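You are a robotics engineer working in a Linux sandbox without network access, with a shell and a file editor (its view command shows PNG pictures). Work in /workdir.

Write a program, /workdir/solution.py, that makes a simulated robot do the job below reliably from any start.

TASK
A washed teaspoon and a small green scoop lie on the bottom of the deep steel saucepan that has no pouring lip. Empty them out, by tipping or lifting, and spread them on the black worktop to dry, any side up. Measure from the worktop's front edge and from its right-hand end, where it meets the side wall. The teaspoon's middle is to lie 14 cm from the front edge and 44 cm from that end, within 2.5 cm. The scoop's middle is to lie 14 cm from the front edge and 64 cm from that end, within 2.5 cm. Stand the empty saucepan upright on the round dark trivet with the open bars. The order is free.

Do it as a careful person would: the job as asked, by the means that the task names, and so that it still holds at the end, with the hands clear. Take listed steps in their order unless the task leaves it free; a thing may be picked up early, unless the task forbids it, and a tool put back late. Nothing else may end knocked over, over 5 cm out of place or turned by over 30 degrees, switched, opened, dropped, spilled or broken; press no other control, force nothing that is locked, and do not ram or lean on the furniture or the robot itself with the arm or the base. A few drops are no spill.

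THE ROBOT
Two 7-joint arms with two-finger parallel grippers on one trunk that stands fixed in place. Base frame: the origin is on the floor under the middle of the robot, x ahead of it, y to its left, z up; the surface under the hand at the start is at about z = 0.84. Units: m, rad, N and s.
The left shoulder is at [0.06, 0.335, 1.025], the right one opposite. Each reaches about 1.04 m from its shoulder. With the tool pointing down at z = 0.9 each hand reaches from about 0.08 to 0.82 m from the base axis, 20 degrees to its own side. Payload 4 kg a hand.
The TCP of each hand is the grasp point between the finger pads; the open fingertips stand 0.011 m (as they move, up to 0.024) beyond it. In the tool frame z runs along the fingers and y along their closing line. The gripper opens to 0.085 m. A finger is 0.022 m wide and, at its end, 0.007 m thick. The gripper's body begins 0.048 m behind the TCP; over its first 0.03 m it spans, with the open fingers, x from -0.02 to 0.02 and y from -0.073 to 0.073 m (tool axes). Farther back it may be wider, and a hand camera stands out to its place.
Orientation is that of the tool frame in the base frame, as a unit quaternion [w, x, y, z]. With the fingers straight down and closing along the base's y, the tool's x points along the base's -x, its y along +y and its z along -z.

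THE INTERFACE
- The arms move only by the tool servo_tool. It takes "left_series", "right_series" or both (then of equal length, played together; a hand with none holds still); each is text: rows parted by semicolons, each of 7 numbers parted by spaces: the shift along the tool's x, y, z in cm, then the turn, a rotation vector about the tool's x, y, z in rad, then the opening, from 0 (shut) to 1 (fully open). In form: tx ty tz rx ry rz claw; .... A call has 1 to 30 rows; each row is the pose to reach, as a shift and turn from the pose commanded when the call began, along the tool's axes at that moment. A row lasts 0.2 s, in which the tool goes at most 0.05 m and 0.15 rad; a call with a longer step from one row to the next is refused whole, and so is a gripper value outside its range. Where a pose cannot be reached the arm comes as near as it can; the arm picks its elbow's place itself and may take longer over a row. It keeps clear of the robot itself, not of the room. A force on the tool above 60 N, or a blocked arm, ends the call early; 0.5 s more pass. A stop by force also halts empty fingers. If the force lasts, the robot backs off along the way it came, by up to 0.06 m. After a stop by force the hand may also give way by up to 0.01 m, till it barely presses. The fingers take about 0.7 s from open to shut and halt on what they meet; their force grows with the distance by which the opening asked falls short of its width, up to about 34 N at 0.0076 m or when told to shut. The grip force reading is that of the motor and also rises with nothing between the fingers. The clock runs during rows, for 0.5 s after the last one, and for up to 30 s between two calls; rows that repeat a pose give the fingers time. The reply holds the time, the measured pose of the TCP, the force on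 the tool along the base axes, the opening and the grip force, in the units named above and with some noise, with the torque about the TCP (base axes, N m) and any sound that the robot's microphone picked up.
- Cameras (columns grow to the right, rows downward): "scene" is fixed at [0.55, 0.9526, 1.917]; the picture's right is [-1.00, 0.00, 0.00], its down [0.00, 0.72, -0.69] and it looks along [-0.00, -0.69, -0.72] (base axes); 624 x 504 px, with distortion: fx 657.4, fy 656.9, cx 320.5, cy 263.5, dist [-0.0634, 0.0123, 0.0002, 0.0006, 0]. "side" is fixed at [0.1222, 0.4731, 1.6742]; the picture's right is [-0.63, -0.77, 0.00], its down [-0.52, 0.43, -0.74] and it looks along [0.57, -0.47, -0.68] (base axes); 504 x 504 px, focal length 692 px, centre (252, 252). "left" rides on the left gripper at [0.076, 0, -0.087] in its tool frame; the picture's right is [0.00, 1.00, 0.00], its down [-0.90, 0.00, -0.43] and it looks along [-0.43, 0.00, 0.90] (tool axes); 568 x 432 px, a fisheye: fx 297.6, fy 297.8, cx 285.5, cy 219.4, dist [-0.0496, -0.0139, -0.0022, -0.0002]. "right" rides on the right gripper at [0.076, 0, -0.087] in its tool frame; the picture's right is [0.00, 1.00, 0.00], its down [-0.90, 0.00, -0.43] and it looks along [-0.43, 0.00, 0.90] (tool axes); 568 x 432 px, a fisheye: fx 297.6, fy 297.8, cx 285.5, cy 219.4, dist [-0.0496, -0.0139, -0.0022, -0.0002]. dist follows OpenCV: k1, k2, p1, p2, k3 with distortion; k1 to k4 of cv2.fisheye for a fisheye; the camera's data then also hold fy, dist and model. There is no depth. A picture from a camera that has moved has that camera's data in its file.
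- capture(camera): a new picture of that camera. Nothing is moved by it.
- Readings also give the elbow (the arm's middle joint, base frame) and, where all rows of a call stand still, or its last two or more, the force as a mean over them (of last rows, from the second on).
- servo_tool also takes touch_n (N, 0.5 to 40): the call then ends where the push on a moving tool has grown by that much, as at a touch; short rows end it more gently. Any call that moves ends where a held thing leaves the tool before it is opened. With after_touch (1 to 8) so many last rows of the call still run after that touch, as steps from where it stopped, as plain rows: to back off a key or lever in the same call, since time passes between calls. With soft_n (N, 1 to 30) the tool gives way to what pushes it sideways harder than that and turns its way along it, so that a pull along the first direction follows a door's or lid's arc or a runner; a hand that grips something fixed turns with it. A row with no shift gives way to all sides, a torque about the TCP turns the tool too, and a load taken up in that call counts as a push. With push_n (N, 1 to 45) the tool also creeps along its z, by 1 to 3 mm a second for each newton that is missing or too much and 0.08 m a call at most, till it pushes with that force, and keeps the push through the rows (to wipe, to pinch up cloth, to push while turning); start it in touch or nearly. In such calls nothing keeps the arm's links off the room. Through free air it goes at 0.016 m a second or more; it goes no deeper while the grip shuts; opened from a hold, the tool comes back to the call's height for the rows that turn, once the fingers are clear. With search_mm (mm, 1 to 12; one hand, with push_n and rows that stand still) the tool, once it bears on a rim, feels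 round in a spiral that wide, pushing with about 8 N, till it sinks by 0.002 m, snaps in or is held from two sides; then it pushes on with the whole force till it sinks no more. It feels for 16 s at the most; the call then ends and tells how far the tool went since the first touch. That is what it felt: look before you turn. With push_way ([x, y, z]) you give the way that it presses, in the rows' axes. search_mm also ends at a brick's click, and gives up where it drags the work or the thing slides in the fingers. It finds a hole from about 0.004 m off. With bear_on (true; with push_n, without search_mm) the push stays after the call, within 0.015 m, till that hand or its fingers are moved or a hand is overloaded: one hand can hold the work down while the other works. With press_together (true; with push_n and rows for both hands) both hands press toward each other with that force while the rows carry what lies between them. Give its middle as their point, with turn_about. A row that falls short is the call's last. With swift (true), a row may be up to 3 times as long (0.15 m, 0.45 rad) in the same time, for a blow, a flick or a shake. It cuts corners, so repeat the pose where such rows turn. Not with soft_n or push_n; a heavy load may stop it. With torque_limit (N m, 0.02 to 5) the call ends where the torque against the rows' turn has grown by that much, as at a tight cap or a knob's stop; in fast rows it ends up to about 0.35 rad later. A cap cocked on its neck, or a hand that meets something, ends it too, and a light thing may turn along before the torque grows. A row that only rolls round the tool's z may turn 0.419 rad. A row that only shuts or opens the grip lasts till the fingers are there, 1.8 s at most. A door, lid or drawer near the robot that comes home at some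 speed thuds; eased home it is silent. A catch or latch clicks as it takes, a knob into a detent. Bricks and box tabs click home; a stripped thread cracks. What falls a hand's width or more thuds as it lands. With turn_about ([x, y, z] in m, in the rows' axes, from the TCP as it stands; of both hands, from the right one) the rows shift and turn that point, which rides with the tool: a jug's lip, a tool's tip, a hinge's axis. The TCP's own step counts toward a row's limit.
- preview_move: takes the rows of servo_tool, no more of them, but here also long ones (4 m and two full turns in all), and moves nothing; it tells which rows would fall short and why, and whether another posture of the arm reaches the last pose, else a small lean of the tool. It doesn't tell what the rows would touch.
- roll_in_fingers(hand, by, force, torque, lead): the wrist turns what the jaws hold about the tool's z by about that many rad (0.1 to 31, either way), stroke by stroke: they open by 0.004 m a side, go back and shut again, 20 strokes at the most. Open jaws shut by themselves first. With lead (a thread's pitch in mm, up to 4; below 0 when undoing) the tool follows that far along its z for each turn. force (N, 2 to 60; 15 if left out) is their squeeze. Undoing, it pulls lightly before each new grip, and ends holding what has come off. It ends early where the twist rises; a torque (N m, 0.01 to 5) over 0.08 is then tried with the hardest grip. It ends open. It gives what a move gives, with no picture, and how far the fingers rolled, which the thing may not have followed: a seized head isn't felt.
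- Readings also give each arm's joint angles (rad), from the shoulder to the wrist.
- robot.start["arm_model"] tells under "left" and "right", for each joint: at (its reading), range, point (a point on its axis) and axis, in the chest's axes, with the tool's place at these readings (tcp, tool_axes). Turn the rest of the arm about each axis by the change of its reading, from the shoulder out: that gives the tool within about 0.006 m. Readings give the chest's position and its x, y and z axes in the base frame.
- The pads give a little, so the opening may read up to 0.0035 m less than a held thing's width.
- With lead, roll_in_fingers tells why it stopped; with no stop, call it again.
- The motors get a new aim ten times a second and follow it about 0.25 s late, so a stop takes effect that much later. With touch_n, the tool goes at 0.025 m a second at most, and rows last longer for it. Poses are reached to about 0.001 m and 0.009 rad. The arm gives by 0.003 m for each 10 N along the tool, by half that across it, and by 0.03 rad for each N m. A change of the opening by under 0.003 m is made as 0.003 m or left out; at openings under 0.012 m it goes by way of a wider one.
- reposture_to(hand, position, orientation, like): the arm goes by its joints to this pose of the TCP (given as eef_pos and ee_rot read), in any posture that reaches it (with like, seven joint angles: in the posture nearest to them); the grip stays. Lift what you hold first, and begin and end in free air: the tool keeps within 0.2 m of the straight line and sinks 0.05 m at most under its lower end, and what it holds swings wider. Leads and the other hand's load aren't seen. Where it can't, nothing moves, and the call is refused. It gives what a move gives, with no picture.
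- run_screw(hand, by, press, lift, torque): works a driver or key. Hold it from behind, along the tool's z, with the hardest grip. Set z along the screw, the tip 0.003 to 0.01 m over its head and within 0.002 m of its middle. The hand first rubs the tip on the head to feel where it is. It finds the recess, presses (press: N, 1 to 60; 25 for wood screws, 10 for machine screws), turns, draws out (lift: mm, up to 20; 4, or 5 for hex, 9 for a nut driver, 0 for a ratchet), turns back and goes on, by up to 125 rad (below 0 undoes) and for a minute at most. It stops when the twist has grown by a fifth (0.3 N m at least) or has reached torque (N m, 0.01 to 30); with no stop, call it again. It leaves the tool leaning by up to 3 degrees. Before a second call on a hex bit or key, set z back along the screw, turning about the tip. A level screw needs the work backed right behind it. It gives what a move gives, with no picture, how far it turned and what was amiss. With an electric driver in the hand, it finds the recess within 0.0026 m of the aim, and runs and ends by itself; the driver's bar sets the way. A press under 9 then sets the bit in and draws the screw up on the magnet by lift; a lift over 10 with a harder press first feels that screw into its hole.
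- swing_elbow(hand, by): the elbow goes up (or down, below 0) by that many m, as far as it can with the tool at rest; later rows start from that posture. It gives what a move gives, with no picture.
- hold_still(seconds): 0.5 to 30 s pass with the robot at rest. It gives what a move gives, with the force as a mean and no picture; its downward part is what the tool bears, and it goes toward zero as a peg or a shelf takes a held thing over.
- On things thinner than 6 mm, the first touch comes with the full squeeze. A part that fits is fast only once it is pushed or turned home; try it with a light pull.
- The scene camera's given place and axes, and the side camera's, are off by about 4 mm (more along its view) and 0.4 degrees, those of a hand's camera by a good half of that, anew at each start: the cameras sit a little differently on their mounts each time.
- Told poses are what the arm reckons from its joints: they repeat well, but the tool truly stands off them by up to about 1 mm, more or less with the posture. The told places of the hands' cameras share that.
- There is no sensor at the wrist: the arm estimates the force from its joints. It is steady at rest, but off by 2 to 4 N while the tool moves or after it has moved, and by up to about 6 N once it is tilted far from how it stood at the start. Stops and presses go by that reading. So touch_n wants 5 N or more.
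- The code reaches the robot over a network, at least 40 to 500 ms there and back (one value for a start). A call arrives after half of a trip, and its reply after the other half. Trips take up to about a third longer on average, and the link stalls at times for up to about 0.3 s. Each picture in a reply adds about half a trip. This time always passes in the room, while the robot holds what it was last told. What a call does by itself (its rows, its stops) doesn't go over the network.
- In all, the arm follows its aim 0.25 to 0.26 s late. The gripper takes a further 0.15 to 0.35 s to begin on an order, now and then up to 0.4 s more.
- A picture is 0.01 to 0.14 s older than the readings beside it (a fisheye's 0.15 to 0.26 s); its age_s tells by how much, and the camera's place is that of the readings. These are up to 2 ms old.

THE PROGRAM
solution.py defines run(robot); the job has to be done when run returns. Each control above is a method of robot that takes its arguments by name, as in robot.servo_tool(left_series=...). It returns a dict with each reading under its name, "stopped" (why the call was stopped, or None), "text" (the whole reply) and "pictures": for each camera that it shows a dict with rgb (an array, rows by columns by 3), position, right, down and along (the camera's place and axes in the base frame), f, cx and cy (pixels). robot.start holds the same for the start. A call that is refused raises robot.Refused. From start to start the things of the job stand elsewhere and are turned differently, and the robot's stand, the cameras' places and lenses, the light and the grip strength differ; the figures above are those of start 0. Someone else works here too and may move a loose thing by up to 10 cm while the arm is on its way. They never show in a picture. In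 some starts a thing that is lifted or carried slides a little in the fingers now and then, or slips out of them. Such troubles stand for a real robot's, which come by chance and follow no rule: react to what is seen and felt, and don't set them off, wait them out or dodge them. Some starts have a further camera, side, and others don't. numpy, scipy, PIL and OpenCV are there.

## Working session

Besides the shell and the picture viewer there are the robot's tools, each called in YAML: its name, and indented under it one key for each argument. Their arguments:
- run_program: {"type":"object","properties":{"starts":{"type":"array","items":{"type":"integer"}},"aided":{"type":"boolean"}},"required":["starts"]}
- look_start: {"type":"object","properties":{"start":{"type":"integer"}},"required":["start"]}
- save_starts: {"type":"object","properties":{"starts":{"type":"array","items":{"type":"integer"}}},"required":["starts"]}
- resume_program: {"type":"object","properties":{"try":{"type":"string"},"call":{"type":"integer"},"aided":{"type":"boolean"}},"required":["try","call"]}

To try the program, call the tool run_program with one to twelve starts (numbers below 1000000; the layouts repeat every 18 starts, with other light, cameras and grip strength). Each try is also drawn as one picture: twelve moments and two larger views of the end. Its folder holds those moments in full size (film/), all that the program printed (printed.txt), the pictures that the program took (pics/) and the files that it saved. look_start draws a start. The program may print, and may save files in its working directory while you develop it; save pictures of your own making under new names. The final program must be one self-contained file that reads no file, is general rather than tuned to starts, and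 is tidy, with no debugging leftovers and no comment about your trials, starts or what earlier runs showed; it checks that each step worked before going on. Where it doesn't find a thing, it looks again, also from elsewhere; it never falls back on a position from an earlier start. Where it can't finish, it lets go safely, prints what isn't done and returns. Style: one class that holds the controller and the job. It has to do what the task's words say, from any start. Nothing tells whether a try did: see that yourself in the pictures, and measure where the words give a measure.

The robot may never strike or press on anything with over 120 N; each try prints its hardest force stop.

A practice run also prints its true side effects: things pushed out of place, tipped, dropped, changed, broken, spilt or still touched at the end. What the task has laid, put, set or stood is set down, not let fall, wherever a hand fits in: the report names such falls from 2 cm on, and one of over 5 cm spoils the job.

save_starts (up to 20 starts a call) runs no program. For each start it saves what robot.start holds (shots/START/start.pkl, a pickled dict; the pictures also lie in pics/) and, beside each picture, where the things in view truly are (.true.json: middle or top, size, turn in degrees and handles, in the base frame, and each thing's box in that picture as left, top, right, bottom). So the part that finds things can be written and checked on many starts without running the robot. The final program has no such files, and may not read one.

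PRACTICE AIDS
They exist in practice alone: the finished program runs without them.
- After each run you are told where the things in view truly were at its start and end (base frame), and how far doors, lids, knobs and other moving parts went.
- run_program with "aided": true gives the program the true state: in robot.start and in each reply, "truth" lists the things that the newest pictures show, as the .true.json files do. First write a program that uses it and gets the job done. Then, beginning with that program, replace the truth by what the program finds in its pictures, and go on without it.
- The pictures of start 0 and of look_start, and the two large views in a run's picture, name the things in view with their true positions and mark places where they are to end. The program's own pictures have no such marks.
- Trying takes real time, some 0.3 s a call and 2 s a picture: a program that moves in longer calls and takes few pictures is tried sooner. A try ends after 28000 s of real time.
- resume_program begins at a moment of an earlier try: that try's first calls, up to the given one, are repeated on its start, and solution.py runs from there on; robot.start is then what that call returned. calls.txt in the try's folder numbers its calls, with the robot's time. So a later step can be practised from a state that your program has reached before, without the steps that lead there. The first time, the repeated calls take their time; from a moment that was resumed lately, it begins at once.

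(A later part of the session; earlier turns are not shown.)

```bash
cd /workdir; head -c 29000 src/c_job.py
```

```text
class SaucepanJob:
    """Finds the things, plans the arms' moves, and does the job one checked step at a time."""

    def __init__(self, robot):
        self.robot = robot
        self.state = robot.start
        self.arms = {hand: self.read_arm(hand) for hand in HANDS}
        self.openings = {hand: min(self.width(hand), FULL_OPENING) for hand in HANDS}
        self.rests = {hand: self.joints(hand) for hand in HANDS}
        self.first_views = {hand: (self.tool(hand), self.view_of(hand, robot.start)) for hand in HANDS}
        self.random = np.random.default_rng(0)
        self.worktop = self.clutter = None
        self.places = {}
        self.done = set()
        self.mishaps = 0

    # Readings and the arms' geometry

    def tool(self, hand):
        w, x, y, z = self.state[hand + "_ee_rot"]
        return pose(self.state[hand + "_eef_pos"], Rotation.from_quat([x, y, z, w]).as_rotvec())

    def joints(self, hand):
        return np.array(self.state[hand + "_joint angles"], float)

    def width(self, hand):
        return float(self.state[hand + "_width"])

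    def read_arm(self, hand):
        model = self.state["arm_model"][hand]
        axes = np.array(self.state["chest axes"])
        chest = pose(self.state["chest position"], Rotation.from_matrix(axes.T).as_rotvec())
        tool = pose(model["tcp"], Rotation.from_matrix(np.transpose(model["tool_axes"])).as_rotvec())
        return {"at": np.array(model["at"]), "range": np.array(model["range"]), "tool": chest @ tool,
                "points": carry(chest, np.array(model["point"])), "axes": np.array(model["axis"]) @ axes}

    def chain(self, hand, joints):
        """The tool's pose and the joints' points and axes at given joint angles."""
        arm = self.arms[hand]
        turns = pose(arm["points"], arm["axes"] * (joints - arm["at"])[..., None]) @ pose(-arm["points"])
        total, points, axes = np.eye(4), [], []
        for index in range(7):
            total = total @ turns[..., index, :, :]
            points.append(total[..., :3, :3] @ arm["points"][index] + total[..., :3, 3])
            axes.append(total[..., :3, :3] @ arm["axes"][index])
        return total @ arm["tool"], np.stack(points, -2), np.stack(axes, -2)

    def solve(self, hand, joints, targets, rounds, freedom=1.0):
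        """The joint angles that reach poses by the least motion, and by how much they miss."""
        for _ in range(rounds + 1):
            reached = joints
            tool, points, axes = self.chain(hand, joints)
            error = np.concatenate([targets[..., :3, 3] - tool[..., :3, 3],
                                    turn_of(targets @ np.linalg.inv(tool))], -1)
            columns = np.concatenate([np.cross(axes, tool[..., None, :3, 3] - points), axes], -1)
            weighted = columns * np.reshape(freedom, (-1, 1))
            normal = np.swapaxes(columns, -1, -2) @ weighted + 1e-4 * np.eye(6)
            step = (weighted @ np.linalg.solve(normal, error[..., None]))[..., 0]
            joints = joints + step / np.maximum(np.abs(step).max(-1, keepdims=True) / 0.4, 1)
            joints[..., 3] = joints[..., 3].clip(0.05)
        return reached, np.abs(error).max(-1)

    def posture(self, hand, targets, elbow):
        """Elbow-up joint angles for poses, with the upper arm rolled by a given angle."""
        arm = self.arms[hand]
        wrists = targets[:, :3, 3] - WRIST_TO_TCP * targets[:, :3, 2] - arm["points"][1]
        joints = np.tile([0.0, 0.6, elbow, 1.2, 0.0, 1.0, 0.0], (len(targets), 1))
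        joints[:, 0] = np.arctan2(wrists[:, 1], wrists[:, 0]) * np.sign(arm["axes"][0][2])
        joints[:, 6] = heading_of(np.linalg.inv(self.chain(hand, joints)[0]) @ targets)
        return wrap(self.solve(hand, joints, targets, 12, (1, 1, 0, 1, 1, 1, 1))[0])

    def limbs(self, hand, joints):
        """The tool's pose, and points along the arm from the shoulder to the TCP."""
        tool, points, _ = self.chain(hand, joints)
        knots = np.concatenate([points[..., 1::2, :], tool[..., None, :3, 3]], -2)
        shares = np.linspace(0, 1, 6)[1:, None]
        line = knots[..., :-1, None, :] * (1 - shares) + knots[..., 1:, None, :] * shares
        return tool, line.reshape(*line.shape[:-3], -1, 3)

    # Free room

    def room_gap(self, points):
        """How far points are from the walls, the wall cupboards and other things on the worktop."""
        x, y, z = np.moveaxis(inside(self.worktop, points), -1, 0)
        rows = np.round((x + 0.3) / CELL).astype(int).clip(0, self.clutter.shape[0] - 1)
        columns = np.round(y / CELL).astype(int).clip(0, self.clutter.shape[1] - 1)
        return np.minimum.reduce([y - WALL_FITTINGS, DEPTH - x,
                                  block_gap(CUPBOARD_FRONT - x, CUPBOARD_BOTTOM - z),
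                                  block_gap(self.clutter[rows, columns], z - CLUTTER_HEIGHT)])

    def arm_gap(self, hand, joints, other_joints):
        """How far an arm and its hand are from the room, and the arm from the worktop and its fellow."""
        tool, line = self.limbs(hand, joints)
        other = self.limbs(HANDS[hand == "left"], other_joints)[1]
        links = line[..., :-2, :]
        return np.minimum.reduce([
            self.room_gap(links).min(-1) - LINK_RADIUS,
            links[..., 2].min(-1) - TOP - PAN_HEIGHT - LINK_RADIUS + 0.03,
            self.room_gap(carry(tool, hand_points(0.06)[::3])).min(-1),
            np.linalg.norm(line[..., None, :] - other, axis=-1).min((-1, -2)) - 0.17,
        ])

    def choose(self, paths, costs, allowed=None, batches=6):
        """The best of some tool paths that an arm can follow: its hand, index and joint angles."""
        costs = costs + self.random.random(len(costs)) * min(0.3 * self.mishaps, 1.0)
        wrists = paths[..., :3, 3] - WRIST_TO_TCP * paths[..., :3, 2]
        queues = {}
        for hand in HANDS:
            spans = np.linalg.norm(wrists - self.arms[hand]["points"][1], axis=-1)
            near = np.flatnonzero((spans.max(1) < 0.728) & (spans.min(1) > 0.27))
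            queues[hand] = near[np.argsort(costs[near] + 5 * (spans[near].max(1) - 0.68).clip(0))]
        for elbow in (0.0, 0.6, -0.6):
            for batch in range(batches):
                options = []
                for hand, queue in queues.items():
                    picks = queue[batch * 150:][:150]
                    if len(picks) and allowed:
                        picks = picks[allowed(picks)]
                    if len(picks):
                        joints, strain = self.follow(hand, self.posture(hand, paths[picks, 0], elbow), paths[picks])
                        way = np.abs(joints[:, 0] - self.joints(hand)).max(1)
                        total = costs[picks] + strain + 0.15 * way + 0.3 * self.is_out(HANDS[hand == "left"])
                        best = total.argmin()
                        options.append((total[best], hand, picks[best], joints[best, 0]))
                if options and min(options)[0] < np.inf:
                    return min(options)[1:]
        return None

    def follow(self, hand, joints, paths):
        """The joint angles along paths, and a cost for coming near limits: infinite if one is passed."""
        track, worst = [], 0
        for index in range(paths.shape[1]):
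            joints, error = self.solve(hand, joints, paths[:, index], 4)
            track.append(joints)
            worst = np.maximum(worst, error)
        track = np.stack(track, 1)
        low, high = self.arms[hand]["range"].T
        slack = np.minimum(track - low, high - track).min((1, 2))
        gap = self.arm_gap(hand, track, self.rests[HANDS[hand == "left"]]).min(1)
        swing = np.abs(np.diff(track, axis=1, prepend=track[:, :1])).max((1, 2))
        strain = 2 * (0.5 - slack).clip(0) + 15 * (0.05 - gap).clip(0) + 2 * (swing - 0.4).clip(0)
        return track, np.where((worst < 0.002) & (slack > 0.15) & (gap > 0.015) & (swing < 0.8), strain, np.inf)

    # Moves

    def is_out(self, hand):
        return np.abs(self.joints(hand) - self.rests[hand]).max() > 0.2

    def servo(self, hand, targets, **options):
        steps = np.linalg.inv(self.tool(hand)) @ targets
        claw = np.full((len(steps), 1), min(self.openings[hand] / FULL_OPENING, 1.0))
        rows = np.hstack([100 * steps[:, :3, 3], turn_of(steps), claw])
        series = "; ".join(" ".join(f"{number:.4f}" for number in row) for row in rows)
        self.state = self.robot.servo_tool(**{hand + "_series": series}, **options)

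    def move(self, hand, targets, step=0.03, **options):
        """Takes the tool through poses till something stops it; gives how far it stays from the last."""
        rows = [self.tool(hand)]
        for target in np.reshape(targets, (-1, 4, 4)):
            change = np.linalg.inv(rows[-1]) @ target
            size = max(np.linalg.norm(change[:3, 3]), np.linalg.norm(turn_of(change)) / 4)
            rows += list(between(rows[-1], target, np.linspace(0, 1, int(size / step) + 2)[1:]))
        for first in range(1, len(rows), 30):
            part = np.array(rows[first:first + 30])
            self.servo(hand, part, **options)
            if self.state["stopped"] or np.linalg.norm(self.tool(hand)[:3, 3] - part[-1, :3, 3]) > 0.012:
                break
        return np.linalg.norm(self.tool(hand)[:3, 3] - rows[-1][:3, 3])

    def go(self, hand, targets, step=0.03, **options):
        """A move that has to reach its end."""
        if self.move(hand, targets, step, **options) > 0.012 or self.state["stopped"]:
            raise RuntimeError(f"the {hand} hand stopped short ({self.state['stopped'] or 'out of reach'})")

    def grip(self, hand, opening):
        if abs(opening - self.openings[hand]) > 0.001:
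            self.openings[hand] = opening
            self.servo(hand, self.tool(hand)[None])

    def holds(self, hand):
        return self.openings[hand] == 0 and self.width(hand) > 0.001

    def reposture(self, hand, joints, splits=2):
        target = self.chain(hand, joints)[0]
        x, y, z, w = Rotation.from_matrix(target[:3, :3]).as_quat().tolist()
        try:
            self.state = self.robot.reposture_to(hand=hand, position=target[:3, 3].tolist(),
                                                 orientation=[w, x, y, z], like=joints.tolist())
        except self.robot.Refused:
            if not splits:
                raise
            self.reposture(hand, (self.joints(hand) + joints) / 2, splits - 1)
            self.reposture(hand, joints, splits - 1)
        if self.state["stopped"]:
            raise RuntimeError(f"the {hand} arm was stopped on its way ({self.state['stopped']})")

    def travel(self, hand, goal):
        """Takes an empty hand to a posture by the joints, over two other postures where it has to."""
        direct = np.linspace(self.joints(hand), goal, 4)
        low, high = self.arms[hand]["range"].T
        spread = np.outer((0, 1, 1, 0), (0.5, 1, 0.3, 1, 0.3, 1, 0))
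        for count, scale in ((1, 0.0), (150, 0.15), (150, 0.3), (300, 0.5)):
            routes = (direct + scale * spread * self.random.standard_normal((count, 4, 7))).clip(low, high)
            tracks = np.linspace(routes[:, :-1], routes[:, 1:], 14, axis=2).reshape(count, -1, 7)
            points = carry(self.chain(hand, tracks)[0], hand_points(self.openings[hand])[::2])
            gaps = [self.arm_gap(hand, tracks, self.joints(HANDS[hand == "left"])),
                    points[..., 2].min(-1) - TOP - 0.03]
            if "pan" in self.places:
                gaps.append(pan_gap(self.places["pan"], points).min(-1))
            free = np.all([gap.min(1) > min(0.022, *(gap[0, [0, -1]] - 0.003)) for gap in gaps], 0)
            if free.any():
                lengths = np.linalg.norm(np.diff(routes[free], axis=1), axis=-1).sum(1)
                for joints in routes[free][lengths.argmin(), 1:] if scale else [goal]:
                    self.reposture(hand, joints)
                return
        raise RuntimeError(f"there is no free way for the {hand} arm")

    def park(self, hand):
        if self.is_out(hand):
            self.travel(hand, self.rests[hand])

    def bring(self, hand, joints, opening):
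        """Gets the other arm out of the way and this one to a posture."""
        self.park(HANDS[hand == "left"])
        self.travel(hand, joints)
        self.grip(hand, opening)

    def choose_rests(self):
        """Picks for each arm a folded posture, as far out to its own side as the room allows."""
        for hand, side in zip(HANDS, (1, -1)):
            headings = side * np.radians(np.arange(30, -31, -5))
            tools = flat(*self.arms[hand]["points"][1, :2], TOP + 0.31, headings) @ shift(0.31) @ aim(0)
            joints = self.posture(hand, tools, 0.0)
            gaps = self.arm_gap(hand, joints, self.rests[HANDS[hand == "left"]])
            self.rests[hand] = joints[np.minimum(gaps, 0.03).argmax()]

    def let_go(self):
        """Sets down whatever a hand holds, and lifts the hands clear."""
        for hand in HANDS:
            self.state = self.robot.hold_still(seconds=0.5)
            if self.holds(hand):
                height = self.tool(hand)[2, 3] - TOP
                self.move(hand, shift(z=-height) @ self.tool(hand), 0.003, touch_n=7)
                self.grip(hand, self.width(hand) + 0.02)
            height = self.tool(hand)[2, 3] - TOP
            if height < 0.14:
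                self.move(hand, shift(z=0.15 - height) @ self.tool(hand), 0.005, touch_n=20)

    # Looking

    def view_of(self, camera, reply):
        view = make_view(reply["pictures"][camera])
        if camera in HANDS:
            opening = np.clip(self.width(camera), 0, FULL_OPENING)
            view = without(view, carry(self.tool(camera), hand_blocks(opening)[:13]), 4)
        return view

    def snap(self, camera):
        return self.view_of(camera, self.robot.capture(camera=camera))

    def fixed_views(self):
        return [self.snap(camera) for camera in self.robot.start["pictures"] if camera not in HANDS]

    def look(self, target, points, distance, tried=(), slant=0.0):
        """A hand's view of some points from near a given slant, and from a place not yet tried."""
        headings, slants = combinations(np.radians(np.arange(0, 360, 15)), np.radians(np.arange(-10, 51, 10)))
        tools = aim(headings, slants + CAMERA_PITCH - 0.17)
        eyes = target - distance * aim(headings, slants)[:, :3, 2]
        tools[:, :3, 3] = eyes - tools[:, :3, :3] @ CAMERA_PLACE
        first_tool, first_view = self.first_views["left"]
        shown = sample(first_view, "grey", carry(first_tool @ np.linalg.inv(tools), points))[1].mean(1)
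        costs = 2 * np.abs(slants - slant) + 4 * (1 - shown)
        for view in tried:
            costs += 3 * (np.linalg.norm(eyes - view["place"], axis=1) < 0.09)
        plan = self.choose(tools[:, None], costs)
        if plan is None:
            raise RuntimeError("no hand can get a view of the place")
        self.bring(plan[0], plan[2], FULL_OPENING)
        return self.snap(plan[0])

    def detect(self, name, view, near=None, reach=0.09):
        """The pose of a thing in a view, or None, and whether the view leaves no doubt about it."""
        if name == "pan":
            found, rim, handle = detect_pan(view, self.worktop)
            return (found if rim > 0.65 else None), rim > 0.8 and handle > 0.6
        if "pan" in self.places:
            view = floor_and_worktop(view, self.places["pan"])
        if name == "trivet":
            found, score = detect_trivet(view, self.worktop)
            return (found if score > 0.35 else None), score > 0.55
        floor = self.places["pan"][2, 3] + PAN_FLOOR if self.in_pan(near) else TOP
        detector = detect_teaspoon if name == "teaspoon" else detect_scoop
        found, score = detector(view, flat(*near[:2, 3], floor), reach)
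        found[2, 3] = self.places["pan"][2, 3] + PAN_FLOOR if self.in_pan(found) else TOP
        return (found if score > 0.35 else None), score > 0.45

    def in_pan(self, place):
        return apart(place, self.places["pan"]) < PAN_INSIDE

    def find(self, name, hints=()):
        """Finds a thing from close above: where it was, at hinted places, then all over the worktop."""
        spots = [self.worktop @ shift(x, y) for x, y in ((0.3, 0.65), (0.45, 0.35), (0.15, 0.35), (0.5, 0.7),
                                                         (0.15, 0.7), (0.3, 0.95), (0.3, 0.15))]
        known = [self.places[name]] * 2 if name in self.places else []
        queue = [*known[:1], *hints, *known[1:], *spots]
        points = {"pan": np.vstack([circle(PAN_RADIUS, PAN_HEIGHT, 12), handle_edge(1)[:8]]),
                  "trivet": circle(TRIVET_RADIUS, 0.0, 12)}.get(name, circle(0.07, 0.0, 12))
        tried = []
        while queue and len(tried) < 14:
            spot = queue.pop(0)
            try:
                view = self.look(spot[:3, 3], carry(spot, points), 0.30 if name == "pan" else 0.26, tried)
            except RuntimeError:
                self.let_go()
                continue
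            tried.append(view)
            found, sure = self.detect(name, view, spot, 0.16)
            if found is not None and sure and apart(found, spot) < 0.06:
                self.places[name] = found
                return view
            if found is not None and sum(apart(found, pose(old["place"])) < 0.15 for old in tried) < 3:
                queue.insert(0, found)
        raise RuntimeError(f"the {name} was not found")

    def survey(self):
        """Finds the worktop, the pan and the trivet, and maps what else stands about."""
        close = [view for _, view in self.first_views.values()]
        fixed = [self.view_of(camera, self.robot.start) for camera in self.robot.start["pictures"]
                 if camera not in HANDS]
        for _ in range(4):
            self.worktop = search_worktop(close + fixed)
            if self.worktop is not None:
                break
            for hand in HANDS:
                roll = -np.sign(self.joints(hand)[6]) * 1.2
                self.go(hand, shift(z=0.02) @ self.tool(hand) @ flat(0, 0, 0, roll))
            close += [self.snap(hand) for hand in HANDS]
            fixed = self.fixed_views()
        else:
            raise RuntimeError("the worktop's edges were not found")
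        for name in ("pan", "trivet"):
            sightings = [self.detect(name, view) for view in fixed + close]
            for found, _ in sorted(sightings, key=lambda sighting: not sighting[1]):
                if found is not None:
                    self.places.setdefault(name, found)
        self.clutter = clutter_gaps([], self.worktop, None)
        self.choose_rests()
        for x, y in ((0.12, 0.3), (0.2, 0.25), (0.12, 0.55), (0.3, 0.3)):
            spot = self.worktop @ shift(x, y)
            close.append(self.look(spot[:3, 3], carry(spot, circle(0.15, 0.0, 12)), 0.4))
            refined = refine_worktop(close, self.worktop)
            if refined is not None:
                self.worktop = refined
                break
        else:
            raise RuntimeError("the worktop's edges could not be measured")
        close += [self.find("trivet"), self.find("pan")]
        self.clutter = clutter_gaps(close, self.worktop, self.places["pan"])
        return close[-1]

    def check_pan(self, hand):
        """Makes sure, from where a hand is, that the pan has not been moved; gives the view."""
        view = self.snap(hand)
        found, rim, _ = fit_pan([view], self.places["pan"], (0.004, 0.004, 0.004, 0, 0, 0.02))
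        if rim < 0.5 or apart(found, self.places["pan"]) > 0.012:
            raise RuntimeError("the pan is no longer where it was")
        return view

    # The utensils

    def goal(self, name):
        return self.worktop @ shift(*GOALS[name])

    def note_if_laid(self, name):
        place = self.places[name]
        laid = apart(place, self.goal(name)) < 0.012 and not self.in_pan(place)
        (self.done.add if laid else self.done.discard)(name)

    def grasps(self, name):
        """The ways to take a utensil past the pan's wall: tool poses in its frame, openings, widths, costs."""
        place, pan = self.places[name], self.places["pan"]
        others = [carry(self.places[other], utensil_points(other)) for other in GOALS
                  if other != name and other in self.places]
        found = []
        for along, width, skew, price in GRIPS[name]:
            for offset in (0.0, -0.006, 0.006, -0.012, 0.012):
                opening = width + 0.018 + 2 * abs(offset)
                flip, twist, tilt, lean = combinations((0, np.pi), np.linspace(-skew, skew, 5 if skew > 0.3 else 3),
                                                       np.radians(np.arange(-36, 37, 6)), np.radians(np.arange(-24, 25, 6)))
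                holds = flat(along, 0, 0.008, flip + twist) @ shift(y=offset) @ aim(0, tilt, lean)
                points, shut = hand_points(opening), hand_points(width)
                lowest = np.minimum(*(carry(holds, part)[..., 2].min(1) for part in (points, shut)))
                holds = holds @ shift(z=(lowest - 0.001) / -holds[:, 2, 2])
                tips = carry(holds, vec(0, 0, shut[:, 2].max())[None])[:, 0, 2]
                placed = carry(place @ holds, points)
                gaps = pan_gap(pan, placed).min(1)
                costs = (price + 0.6 * np.abs(tilt) + 1.5 * np.abs(lean) + 0.6 * np.abs(twist)
                         + 25 * abs(offset) + 150 * (0.011 - gaps).clip(0))
                for other in others:
                    nearest = np.linalg.norm(placed[:, points[:, 2] > 0.015, None] - other, axis=-1).min((1, 2))
                    costs += 150 * (0.012 - nearest).clip(0)
                keep = (gaps > 0.005) & (tips < 0.007 + width / 6)
                found += [(hold, opening, width, cost) for hold, cost in zip(holds[keep], costs[keep])]
        return sorted(found, key=lambda grasp: grasp[-1])[:2000]

    def plan_fetch(self, name, grasps, pan, batches=6):
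        """A plan to lay a utensil at its goal with the pan standing at a given pose, or None."""
        place = self.places[name]
        if self.in_pan(place):
            place = pan @ np.linalg.inv(self.places["pan"]) @ place
        turns, lifts = combinations(np.radians(np.arange(-90, 91, 30)), (0.03, PAN_HEIGHT + 0.015))
        goals = flat(*self.goal(name)[:3, 3], heading_of(place) + turns)
        high = shift(z=PAN_HEIGHT + 0.015)
        across = between(shift(z=lifts) @ place, shift(z=lifts + place[2, 3] - TOP) @ goals, np.linspace(0, 1, 8))
        starts = np.broadcast_to([high @ place, place], (len(goals), 2, 4, 4))
        ways = np.concatenate([starts, across, goals[:, None], (high @ goals)[:, None]], axis=1)
        gaps = pan_gap(pan, carry(ways[:, 2:], utensil_points(name))).min(2)
        free = np.flatnonzero(gaps.min(1) > np.minimum(0.008, gaps[:, 0] - 0.001))
        if not grasps or not len(free):
            return None
        grasp, way = combinations(np.arange(len(grasps)), free)
        holds, openings, widths, costs = map(np.array, zip(*grasps))
        paths = ways[way] @ holds[grasp, None]

        def clears_pan(picks):
            return pan_gap(pan, carry(paths[picks, 3:], hand_points(0.05))).min((1, 2)) > 0.008

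        plan = self.choose(paths, costs[grasp] + 0.3 * np.abs(turns[way]) + 4 * lifts[way], clears_pan, batches)
        if plan is None:
            return None
        hand, index, joints = plan
        return hand, joints, paths[index], openings[grasp[index]], widths[grasp[index]]

    def fetch(self, name, hand, joints, path, opening, width):
        """Picks a utensil up, lays it at its goal and looks where it lies."""
        above, grasp, *across, goal, away = path
        self.bring(hand, joints, opening)
        if self.in_pan(self.places[name]):
            found, sure = self.detect(name, self.check_pan(hand), self.places["pan"])
            if sure and apart(found, self.places[name]) > 0.02:
                raise RuntimeError(f"the {name} is no longer where it was")
        self.go(hand, [above, shift(z=0.006) @ grasp], 0.005, touch_n=8)
        self.move(hand, shift(z=-0.005) @ grasp, 0.0015, touch_n=6)
        floor = self.tool(hand)[2, 3]
        self.go(hand, shift(z=0.005) @ self.tool(hand))
        self.go(hand, shift(z=floor + 0.002 - grasp[2, 3]) @ grasp)
        self.grip(hand, 0.0)
        if not (self.holds(hand) and width / 2 - 0.003 < self.width(hand) < width + 0.008):
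            self.grip(hand, opening)
            raise RuntimeError(f"the fingers missed the {name}")
        self.go(hand, across[0], 0.015)
        self.go(hand, [*across[1:], shift(z=0.015) @ goal], 0.025)
        if not self.holds(hand):
            raise RuntimeError(f"the {name} slipped out")
        self.move(hand, shift(z=-0.005) @ goal, 0.002, touch_n=6)
        self.grip(hand, opening)
        self.places[name] = self.goal(name)
        self.go(hand, [shift(z=0.02) @ goal, away], 0.02)
        self.find(name, [self.places["pan"]])
        self.note_if_laid(name)

    # The pan

    def stand(self):
        """Where the pan is to stand: on the trivet's middle, but clear of the back wall."""
        x, y, z = inside(self.worktop, self.places["trivet"][:3, 3])
        return self.worktop @ shift(min(x, DEPTH - PAN_RADIUS - 0.009), y, z)

    def pan_ways(self, pan, ends, lift):
        """Pan poses from over its place, down, up, across at a height, down on the ends and up again."""
        sag = PAN_INSIDE * np.linalg.norm(pan[:2, 2])
        start = shift(z=max(TOP + lift + sag - pan[2, 3], 0.012)) @ pan
        stops = shift(z=TOP + lift - ends[:, 2, 3]) @ ends
        across = between(start, stops, np.linspace(0, 1, 10))
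        starts = np.broadcast_to([shift(z=0.07) @ pan, pan], (len(ends), 2, 4, 4))
        ways = np.concatenate([starts, across, ends[:, None], (shift(z=0.07) @ ends)[:, None]], axis=1)
        gaps = self.room_gap(carry(ways[:, 1:-1], np.vstack(pan_blocks()))).min(2)
        return ways, gaps.min(1) > np.minimum(0.004, gaps[:, 0] - 0.002)

    def plan_carry(self, pan, batches=6):
        """A plan to take the pan by its handle from a given pose to the trivet, or None."""
        turns = np.radians(np.arange(-120, 121, 8))
        ends = flat(*self.stand()[:3, 3], heading_of(pan) + turns)
        ways, free = self.pan_ways(pan, ends, TRIVET_HEIGHT + 0.016)
        paths = ways[free] @ HANDLE_HOLD
        plan = self.choose(paths, 0.3 * np.abs(turns[free]), batches=batches)
        return plan and (plan[0], plan[2], paths[plan[1]])

    def carry_pan(self, hand, joints, path):
        """Carries the pan by its handle and stands it on the trivet."""
        above, grasp, *across, end, away = path
        self.bring(hand, joints, 0.065)
        self.check_pan(hand)
        self.go(hand, [above, grasp], 0.005, touch_n=8)
        self.check_pan(hand)
        self.grip(hand, 0.0)
        if not 0.014 < self.width(hand) < 0.03:
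            self.grip(hand, 0.065)
            raise RuntimeError("the fingers missed the pan's handle")
        self.go(hand, across[0], 0.006)
        pans = np.array(across) @ np.linalg.inv(HANDLE_HOLD)
        pause = max(np.sum(apart(pans, self.places["trivet"]) > 0.16), 1)
        self.go(hand, across[:pause], 0.012)
        self.places["pan"] = self.tool(hand) @ np.linalg.inv(HANDLE_HOLD)
        view = self.snap(hand)
        self.go(hand, across[pause:], 0.012)
        view = self.snap(hand)
        if not self.holds(hand):
            raise RuntimeError("the pan slipped out")
        self.move(hand, shift(z=-0.005) @ end, 0.0015, touch_n=7)
        self.places["pan"] = end @ np.linalg.inv(HANDLE_HOLD)
        self.grip(hand, 0.065)
        self.go(hand, away, 0.015)

    def plan_turn(self, serves):
        """A plan to move the pan by its rim, if possible to a pose for which serves finds a plan."""
        pan, trivet = self.places["pan"], self.places["trivet"]
        angle, side, tilt = combinations(np.radians(np.arange(50, 311, 20)), (-1, 1), np.radians([-12, 0, 12]))
        holds = flat(0, 0, 0, angle) @ shift(*RIM_HOLD) @ aim(side * np.pi / 2, tilt)
        x, y, turns = combinations((-0.04, 0, 0.05), (-0.06, 0, 0.06), np.radians(np.arange(-175, 176, 14)))
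        spots = carry(self.worktop, inside(self.worktop, pan[:3, 3]) + vec(x, y, 0))
        ends = flat(spots[:, 0], spots[:, 1], TOP, heading_of(pan) + turns)
        ways, free = self.pan_ways(pan, ends, 0.022 + TRIVET_HEIGHT * (apart(pan, trivet) < 0.19))
        free &= (apart(ends, trivet) > 0.2) & (inside(self.worktop, spots)[:, 0] > 0.13)
        for name, length in LENGTHS.items():
            free &= apart(ends, self.goal(name)) > PAN_RADIUS + length / 2 + 0.02
            if not self.in_pan(self.places[name]):
                free &= apart(ends, self.places[name]) > PAN_RADIUS + length / 2 + 0.02
        # The handle is to point at the shoulder of the arm 
```

```bash
cd /workdir; tail -c +29001 src/c_job.py; cat dev/tail.py; cat build.sh
```

```text
that will carry the pan to the trivet.
        shoulder = min((arm["points"][1] for arm in self.arms.values()),
                       key=lambda point: apart(pose(point), trivet))
        bearing = np.arctan2(*(shoulder - spots).T[1::-1])
        costs = np.abs(wrap(heading_of(ends) - bearing)) + 6 * np.hypot(x, y) + 0.1 * np.abs(turns)
        plans = []
        for index in np.flatnonzero(free)[np.argsort(costs[free])]:
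            paths = ways[index] @ holds[:, None]
            plan = self.choose(paths, np.abs(np.sin(angle)) + 2 * np.abs(tilt))
            if plan:
                plans.append((plan[0], plan[2], paths[plan[1]], ends[index]))
                if serves(ends[index]):
                    return plans[-1]
                if len(plans) == 40:
                    break
        if not plans:
            raise RuntimeError("no hand can take the pan by its rim")
        return plans[0]

    def turn_pan(self, hand, joints, path, pan):
        """Lifts the pan a little by its rim and sets it down at another pose."""
        above, grasp, *across, end, away = path
        self.bring(hand, joints, 0.036)
        self.check_pan(hand)
        self.go(hand, [above, grasp], 0.005, touch_n=8)
        self.snap(hand)
        self.grip(hand, 0.0)
        if not (self.holds(hand) and self.width(hand) < 0.011):
            self.grip(hand, 0.036)
            raise RuntimeError("the fingers missed the pan's rim")
        self.go(hand, across[0], 0.006)
        self.go(hand, across[1:], 0.015)
        if not self.holds(hand):
            raise RuntimeError("the pan slipped out")
        self.move(hand, shift(z=-0.003) @ end, 0.002, touch_n=8)
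        self.grip(hand, 0.036)
        self.places["pan"] = pan
        self.go(hand, away, 0.015)

    def note_if_stood(self):
        pan = self.places["pan"]
        stood = apart(pan, self.stand()) < 0.015 and pan[2, 3] > TOP + TRIVET_HEIGHT / 2
        (self.done.add if stood else self.done.discard)("pan")

    # The job

    def step(self, view=None):
        """Looks how things stand and does the next thing that is needed; tells whether all is done."""
        view = view or self.find("pan")
        self.note_if_stood()
        for name in GOALS:
            if name not in self.done:
                found, sure = self.detect(name, view, self.places["pan"], 0.05)
                if sure and self.in_pan(found):
                    self.places[name] = found
                else:
                    self.find(name, [self.places["pan"], self.goal(name)])
                self.note_if_laid(name)
        grasps = {name: self.grasps(name) for name in GOALS if name not in self.done}
        for name in grasps:
            plan = self.plan_fetch(name, grasps[name], self.places["pan"])
            if plan:
                self.fetch(name, *plan)
                return False
        stuck = [name for name in grasps if self.in_pan(self.places[name])]
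        if stuck:
            self.turn_pan(*self.plan_turn(
                lambda pan: any(self.plan_fetch(name, grasps[name], pan, 1) for name in stuck)))
        elif "pan" not in self.done:
            plan = self.plan_carry(self.places["pan"])
            if plan:
                self.carry_pan(*plan)
            else:
                self.turn_pan(*self.plan_turn(lambda pan: self.plan_carry(pan, 1)))
        elif grasps:
            raise RuntimeError(f"no hand can take the {' or the '.join(grasps)}")
        else:
            for name in GOALS:
                self.find(name)
                self.note_if_laid(name)
        return len(self.done) == 3 and not grasps

    def work(self):
        troubles = (RuntimeError, self.robot.Refused)
        try:
            view = self.survey()
            for _ in range(24):
                try:
                    if self.step(view):
                        break
                except troubles as trouble:
                    print(f"Looking again: {trouble}.")
                    self.mishaps += 1
                    self.let_go()
                view = None
            for hand in HANDS:
                self.park(hand)
        except troubles as trouble:
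            print(f"Giving up: {trouble}.")
        left = [name for name in (*GOALS, "pan") if name not in self.done]
        print(f"Not in place: the {', the '.join(left)}." if left else "All is in place.")


def run(robot):
    SaucepanJob(robot).work()


import pickle, sys, time, traceback
np.set_printoptions(precision=3, suppress=True, linewidth=220)
USE_TRUTH = __USE_TRUTH__
TRUE_NAMES = {"pan": "saucepan", "trivet": "trivet", "teaspoon": "teaspoon", "scoop": "measuring scoop"}


def true_pose(name, t):
    yaw = np.radians(t["yaw"])
    if name == "pan":
        return flat(*t["centre"][:2], t["foot_top_z"][0], yaw) @ shift(-0.083)
    if name == "trivet":
        return flat(*t["centre"][:2], t["foot_top_z"][1], yaw)
    h = np.array(t["handles"][0]) - t["centre"]
    return flat(*t["centre"][:2], t["foot_top_z"][0], np.arctan2(h[1], h[0]))


class Spy:
    def __init__(s, robot):
        s.r = robot; s.start = robot.start; s.Refused = robot.Refused; s.n = 0; s.truth = {}; s.fresh = {}; s.clock = 0
        s.note(robot.start)
    def note(s, rep):
        if rep.get("truth") is not None and rep.get("pictures"):
            s.fresh = {t["name"]: t for t in rep["truth"]}; s.truth.update(s.fresh)
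        s.clock = rep.get("clock", s.clock)
    def __getattr__(s, k):
        def call(**kw):
            s.n += 1
            try:
                rep = getattr(s.r, k)(**kw)
            except s.Refused as x:
                say(f"#{s.n} REFUSED {k} {x}"); raise
            s.note(rep)
            h = kw.get("hand") or ("left" if "left_series" in kw else "right")
            if k != "capture":
                extra = [l for l in rep["text"].split("\n") if not l.startswith(("left_", "right_", "chest", "clock"))]
                LOG.append(f"#{s.n} t{s.clock:.1f} {k[:5]} {h[0]} {kw.get('touch_n','')} p{np.array(rep[h+'_eef_pos'])} F{np.array(rep[h+'_wrist_force']).round(1)} M{np.array(rep[h+'_moment']).round(2)} w{rep[h+'_width']} q{np.array(rep[h+'_joint angles']).round(2)} {rep['stopped']} {extra}")
                if rep["stopped"] and not kw.get("touch_n"): say(f"#{s.n} STOP {rep['stopped']}")
            return rep
        return call


LOG, SHOTS_LOG = [], []
def say(t): LOG.append(t); print(t[:200])


class DevJob(SaucepanJob):
    def snap(s, cam):
        v = super().snap(cam); v["n"] = s.robot.n
        SHOTS_LOG.append(dict(n=s.robot.n, cam=cam, width=s.width(cam) if cam in HANDS else None, truth=dict(s.robot.fresh), places=dict(s.places), worktop=s.worktop, why=sys._getframe(1).f_code.co_name + "/" + sys._getframe(2).f_code.co_name))
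        LOG.append(f"#{s.robot.n} snap {cam} {SHOTS_LOG[-1]['why']} eye{v['place']} " + " ".join(f"{k}{np.array(s.robot.fresh[m]['centre'])}y{s.robot.fresh[m]['yaw']}t{s.robot.fresh[m]['tilt']}" for k, m in TRUE_NAMES.items() if m in s.robot.fresh))
        return v
    def detect(s, name, view, *a):
        found, sure = super().detect(name, view, *a); t = s.robot.fresh.get(TRUE_NAMES[name]); err = None
        if t and found is not None:
            D = np.linalg.inv(true_pose(name, t)) @ found; err = np.r_[D[:3, 3] * 1000, np.degrees(heading_of(D))].round(0)
        LOG.append(f"   detect {name} #{view.get('n')} {None if found is None else found[:3, 3]} sure {sure} err {err}")
        if USE_TRUTH and "n" in view:
            if t is None or (a and name in GOALS and apart(true_pose(name, t), a[0]) > (a[1] if len(a) > 1 else 0.09) + 0.04): return None, False
            return true_pose(name, t), True
        return found, sure
    def fetch(s, name, hand, joints, path, opening, width):
        g = path[1]; say(f"#{s.robot.n} fetch {name}/{hand[0]} tilt{np.degrees(np.arccos(min(1,-g[2,2]))):.0f} ln{np.degrees(np.arcsin(g[2,1])):.0f} o{opening*1000:.0f} w{width*1000:.0f} gap{1000*pan_gap(s.places['pan'],carry(g,hand_points(opening))).min():.0f}")
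        super().fetch(name, hand, joints, path, opening, width)
    def turn_pan(s, hand, joints, path, pan):
        d = inside(s.places["pan"], path[1][:3, 3]); say(f"#{s.robot.n} turn/{hand[0]} at{np.degrees(np.arctan2(d[1],d[0])):.0f} tilt{np.degrees(np.arccos(min(1,-path[1][2,2]))):.0f} by{np.degrees(wrap(heading_of(pan)-heading_of(s.places['pan']))):.0f} to{pan[:2,3]}")
        super().turn_pan(hand, joints, path, pan)
    def carry_pan(s, hand, joints, path):
        say(f"#{s.robot.n} carry/{hand[0]} by{np.degrees(wrap(heading_of(path[-1])-heading_of(path[0]))):.0f}")
        super().carry_pan(hand, joints, path)
    def let_go(s):
        LOG.append("LET GO " + str(sys.exc_info()[1])); super().let_go()


def run(robot):
    job = DevJob(Spy(robot))
    try:
        job.work()
    except Exception:
        say(traceback.format_exc()); traceback.print_exc()
    finally:
        open("log.txt", "w").write("\n".join(LOG) + "\n")
        pickle.dump(dict(shots=SHOTS_LOG, clutter=job.clutter, worktop=job.worktop, start_truth=robot.start.get("truth")), open("log.pkl", "wb"))
#!/bin/bash
# build.sh final | dev | truth
cd /workdir; cat src/[a-y]_*.py > solution.py
[ "$1" = dev ] && sed 's/__USE_TRUTH__/False/' dev/tail.py >> solution.py
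[ "$1" = truth ] && sed 's/__USE_TRUTH__/True/' dev/tail.py >> solution.py
python3 -m py_compile solution.py && wc -l solution.py
```

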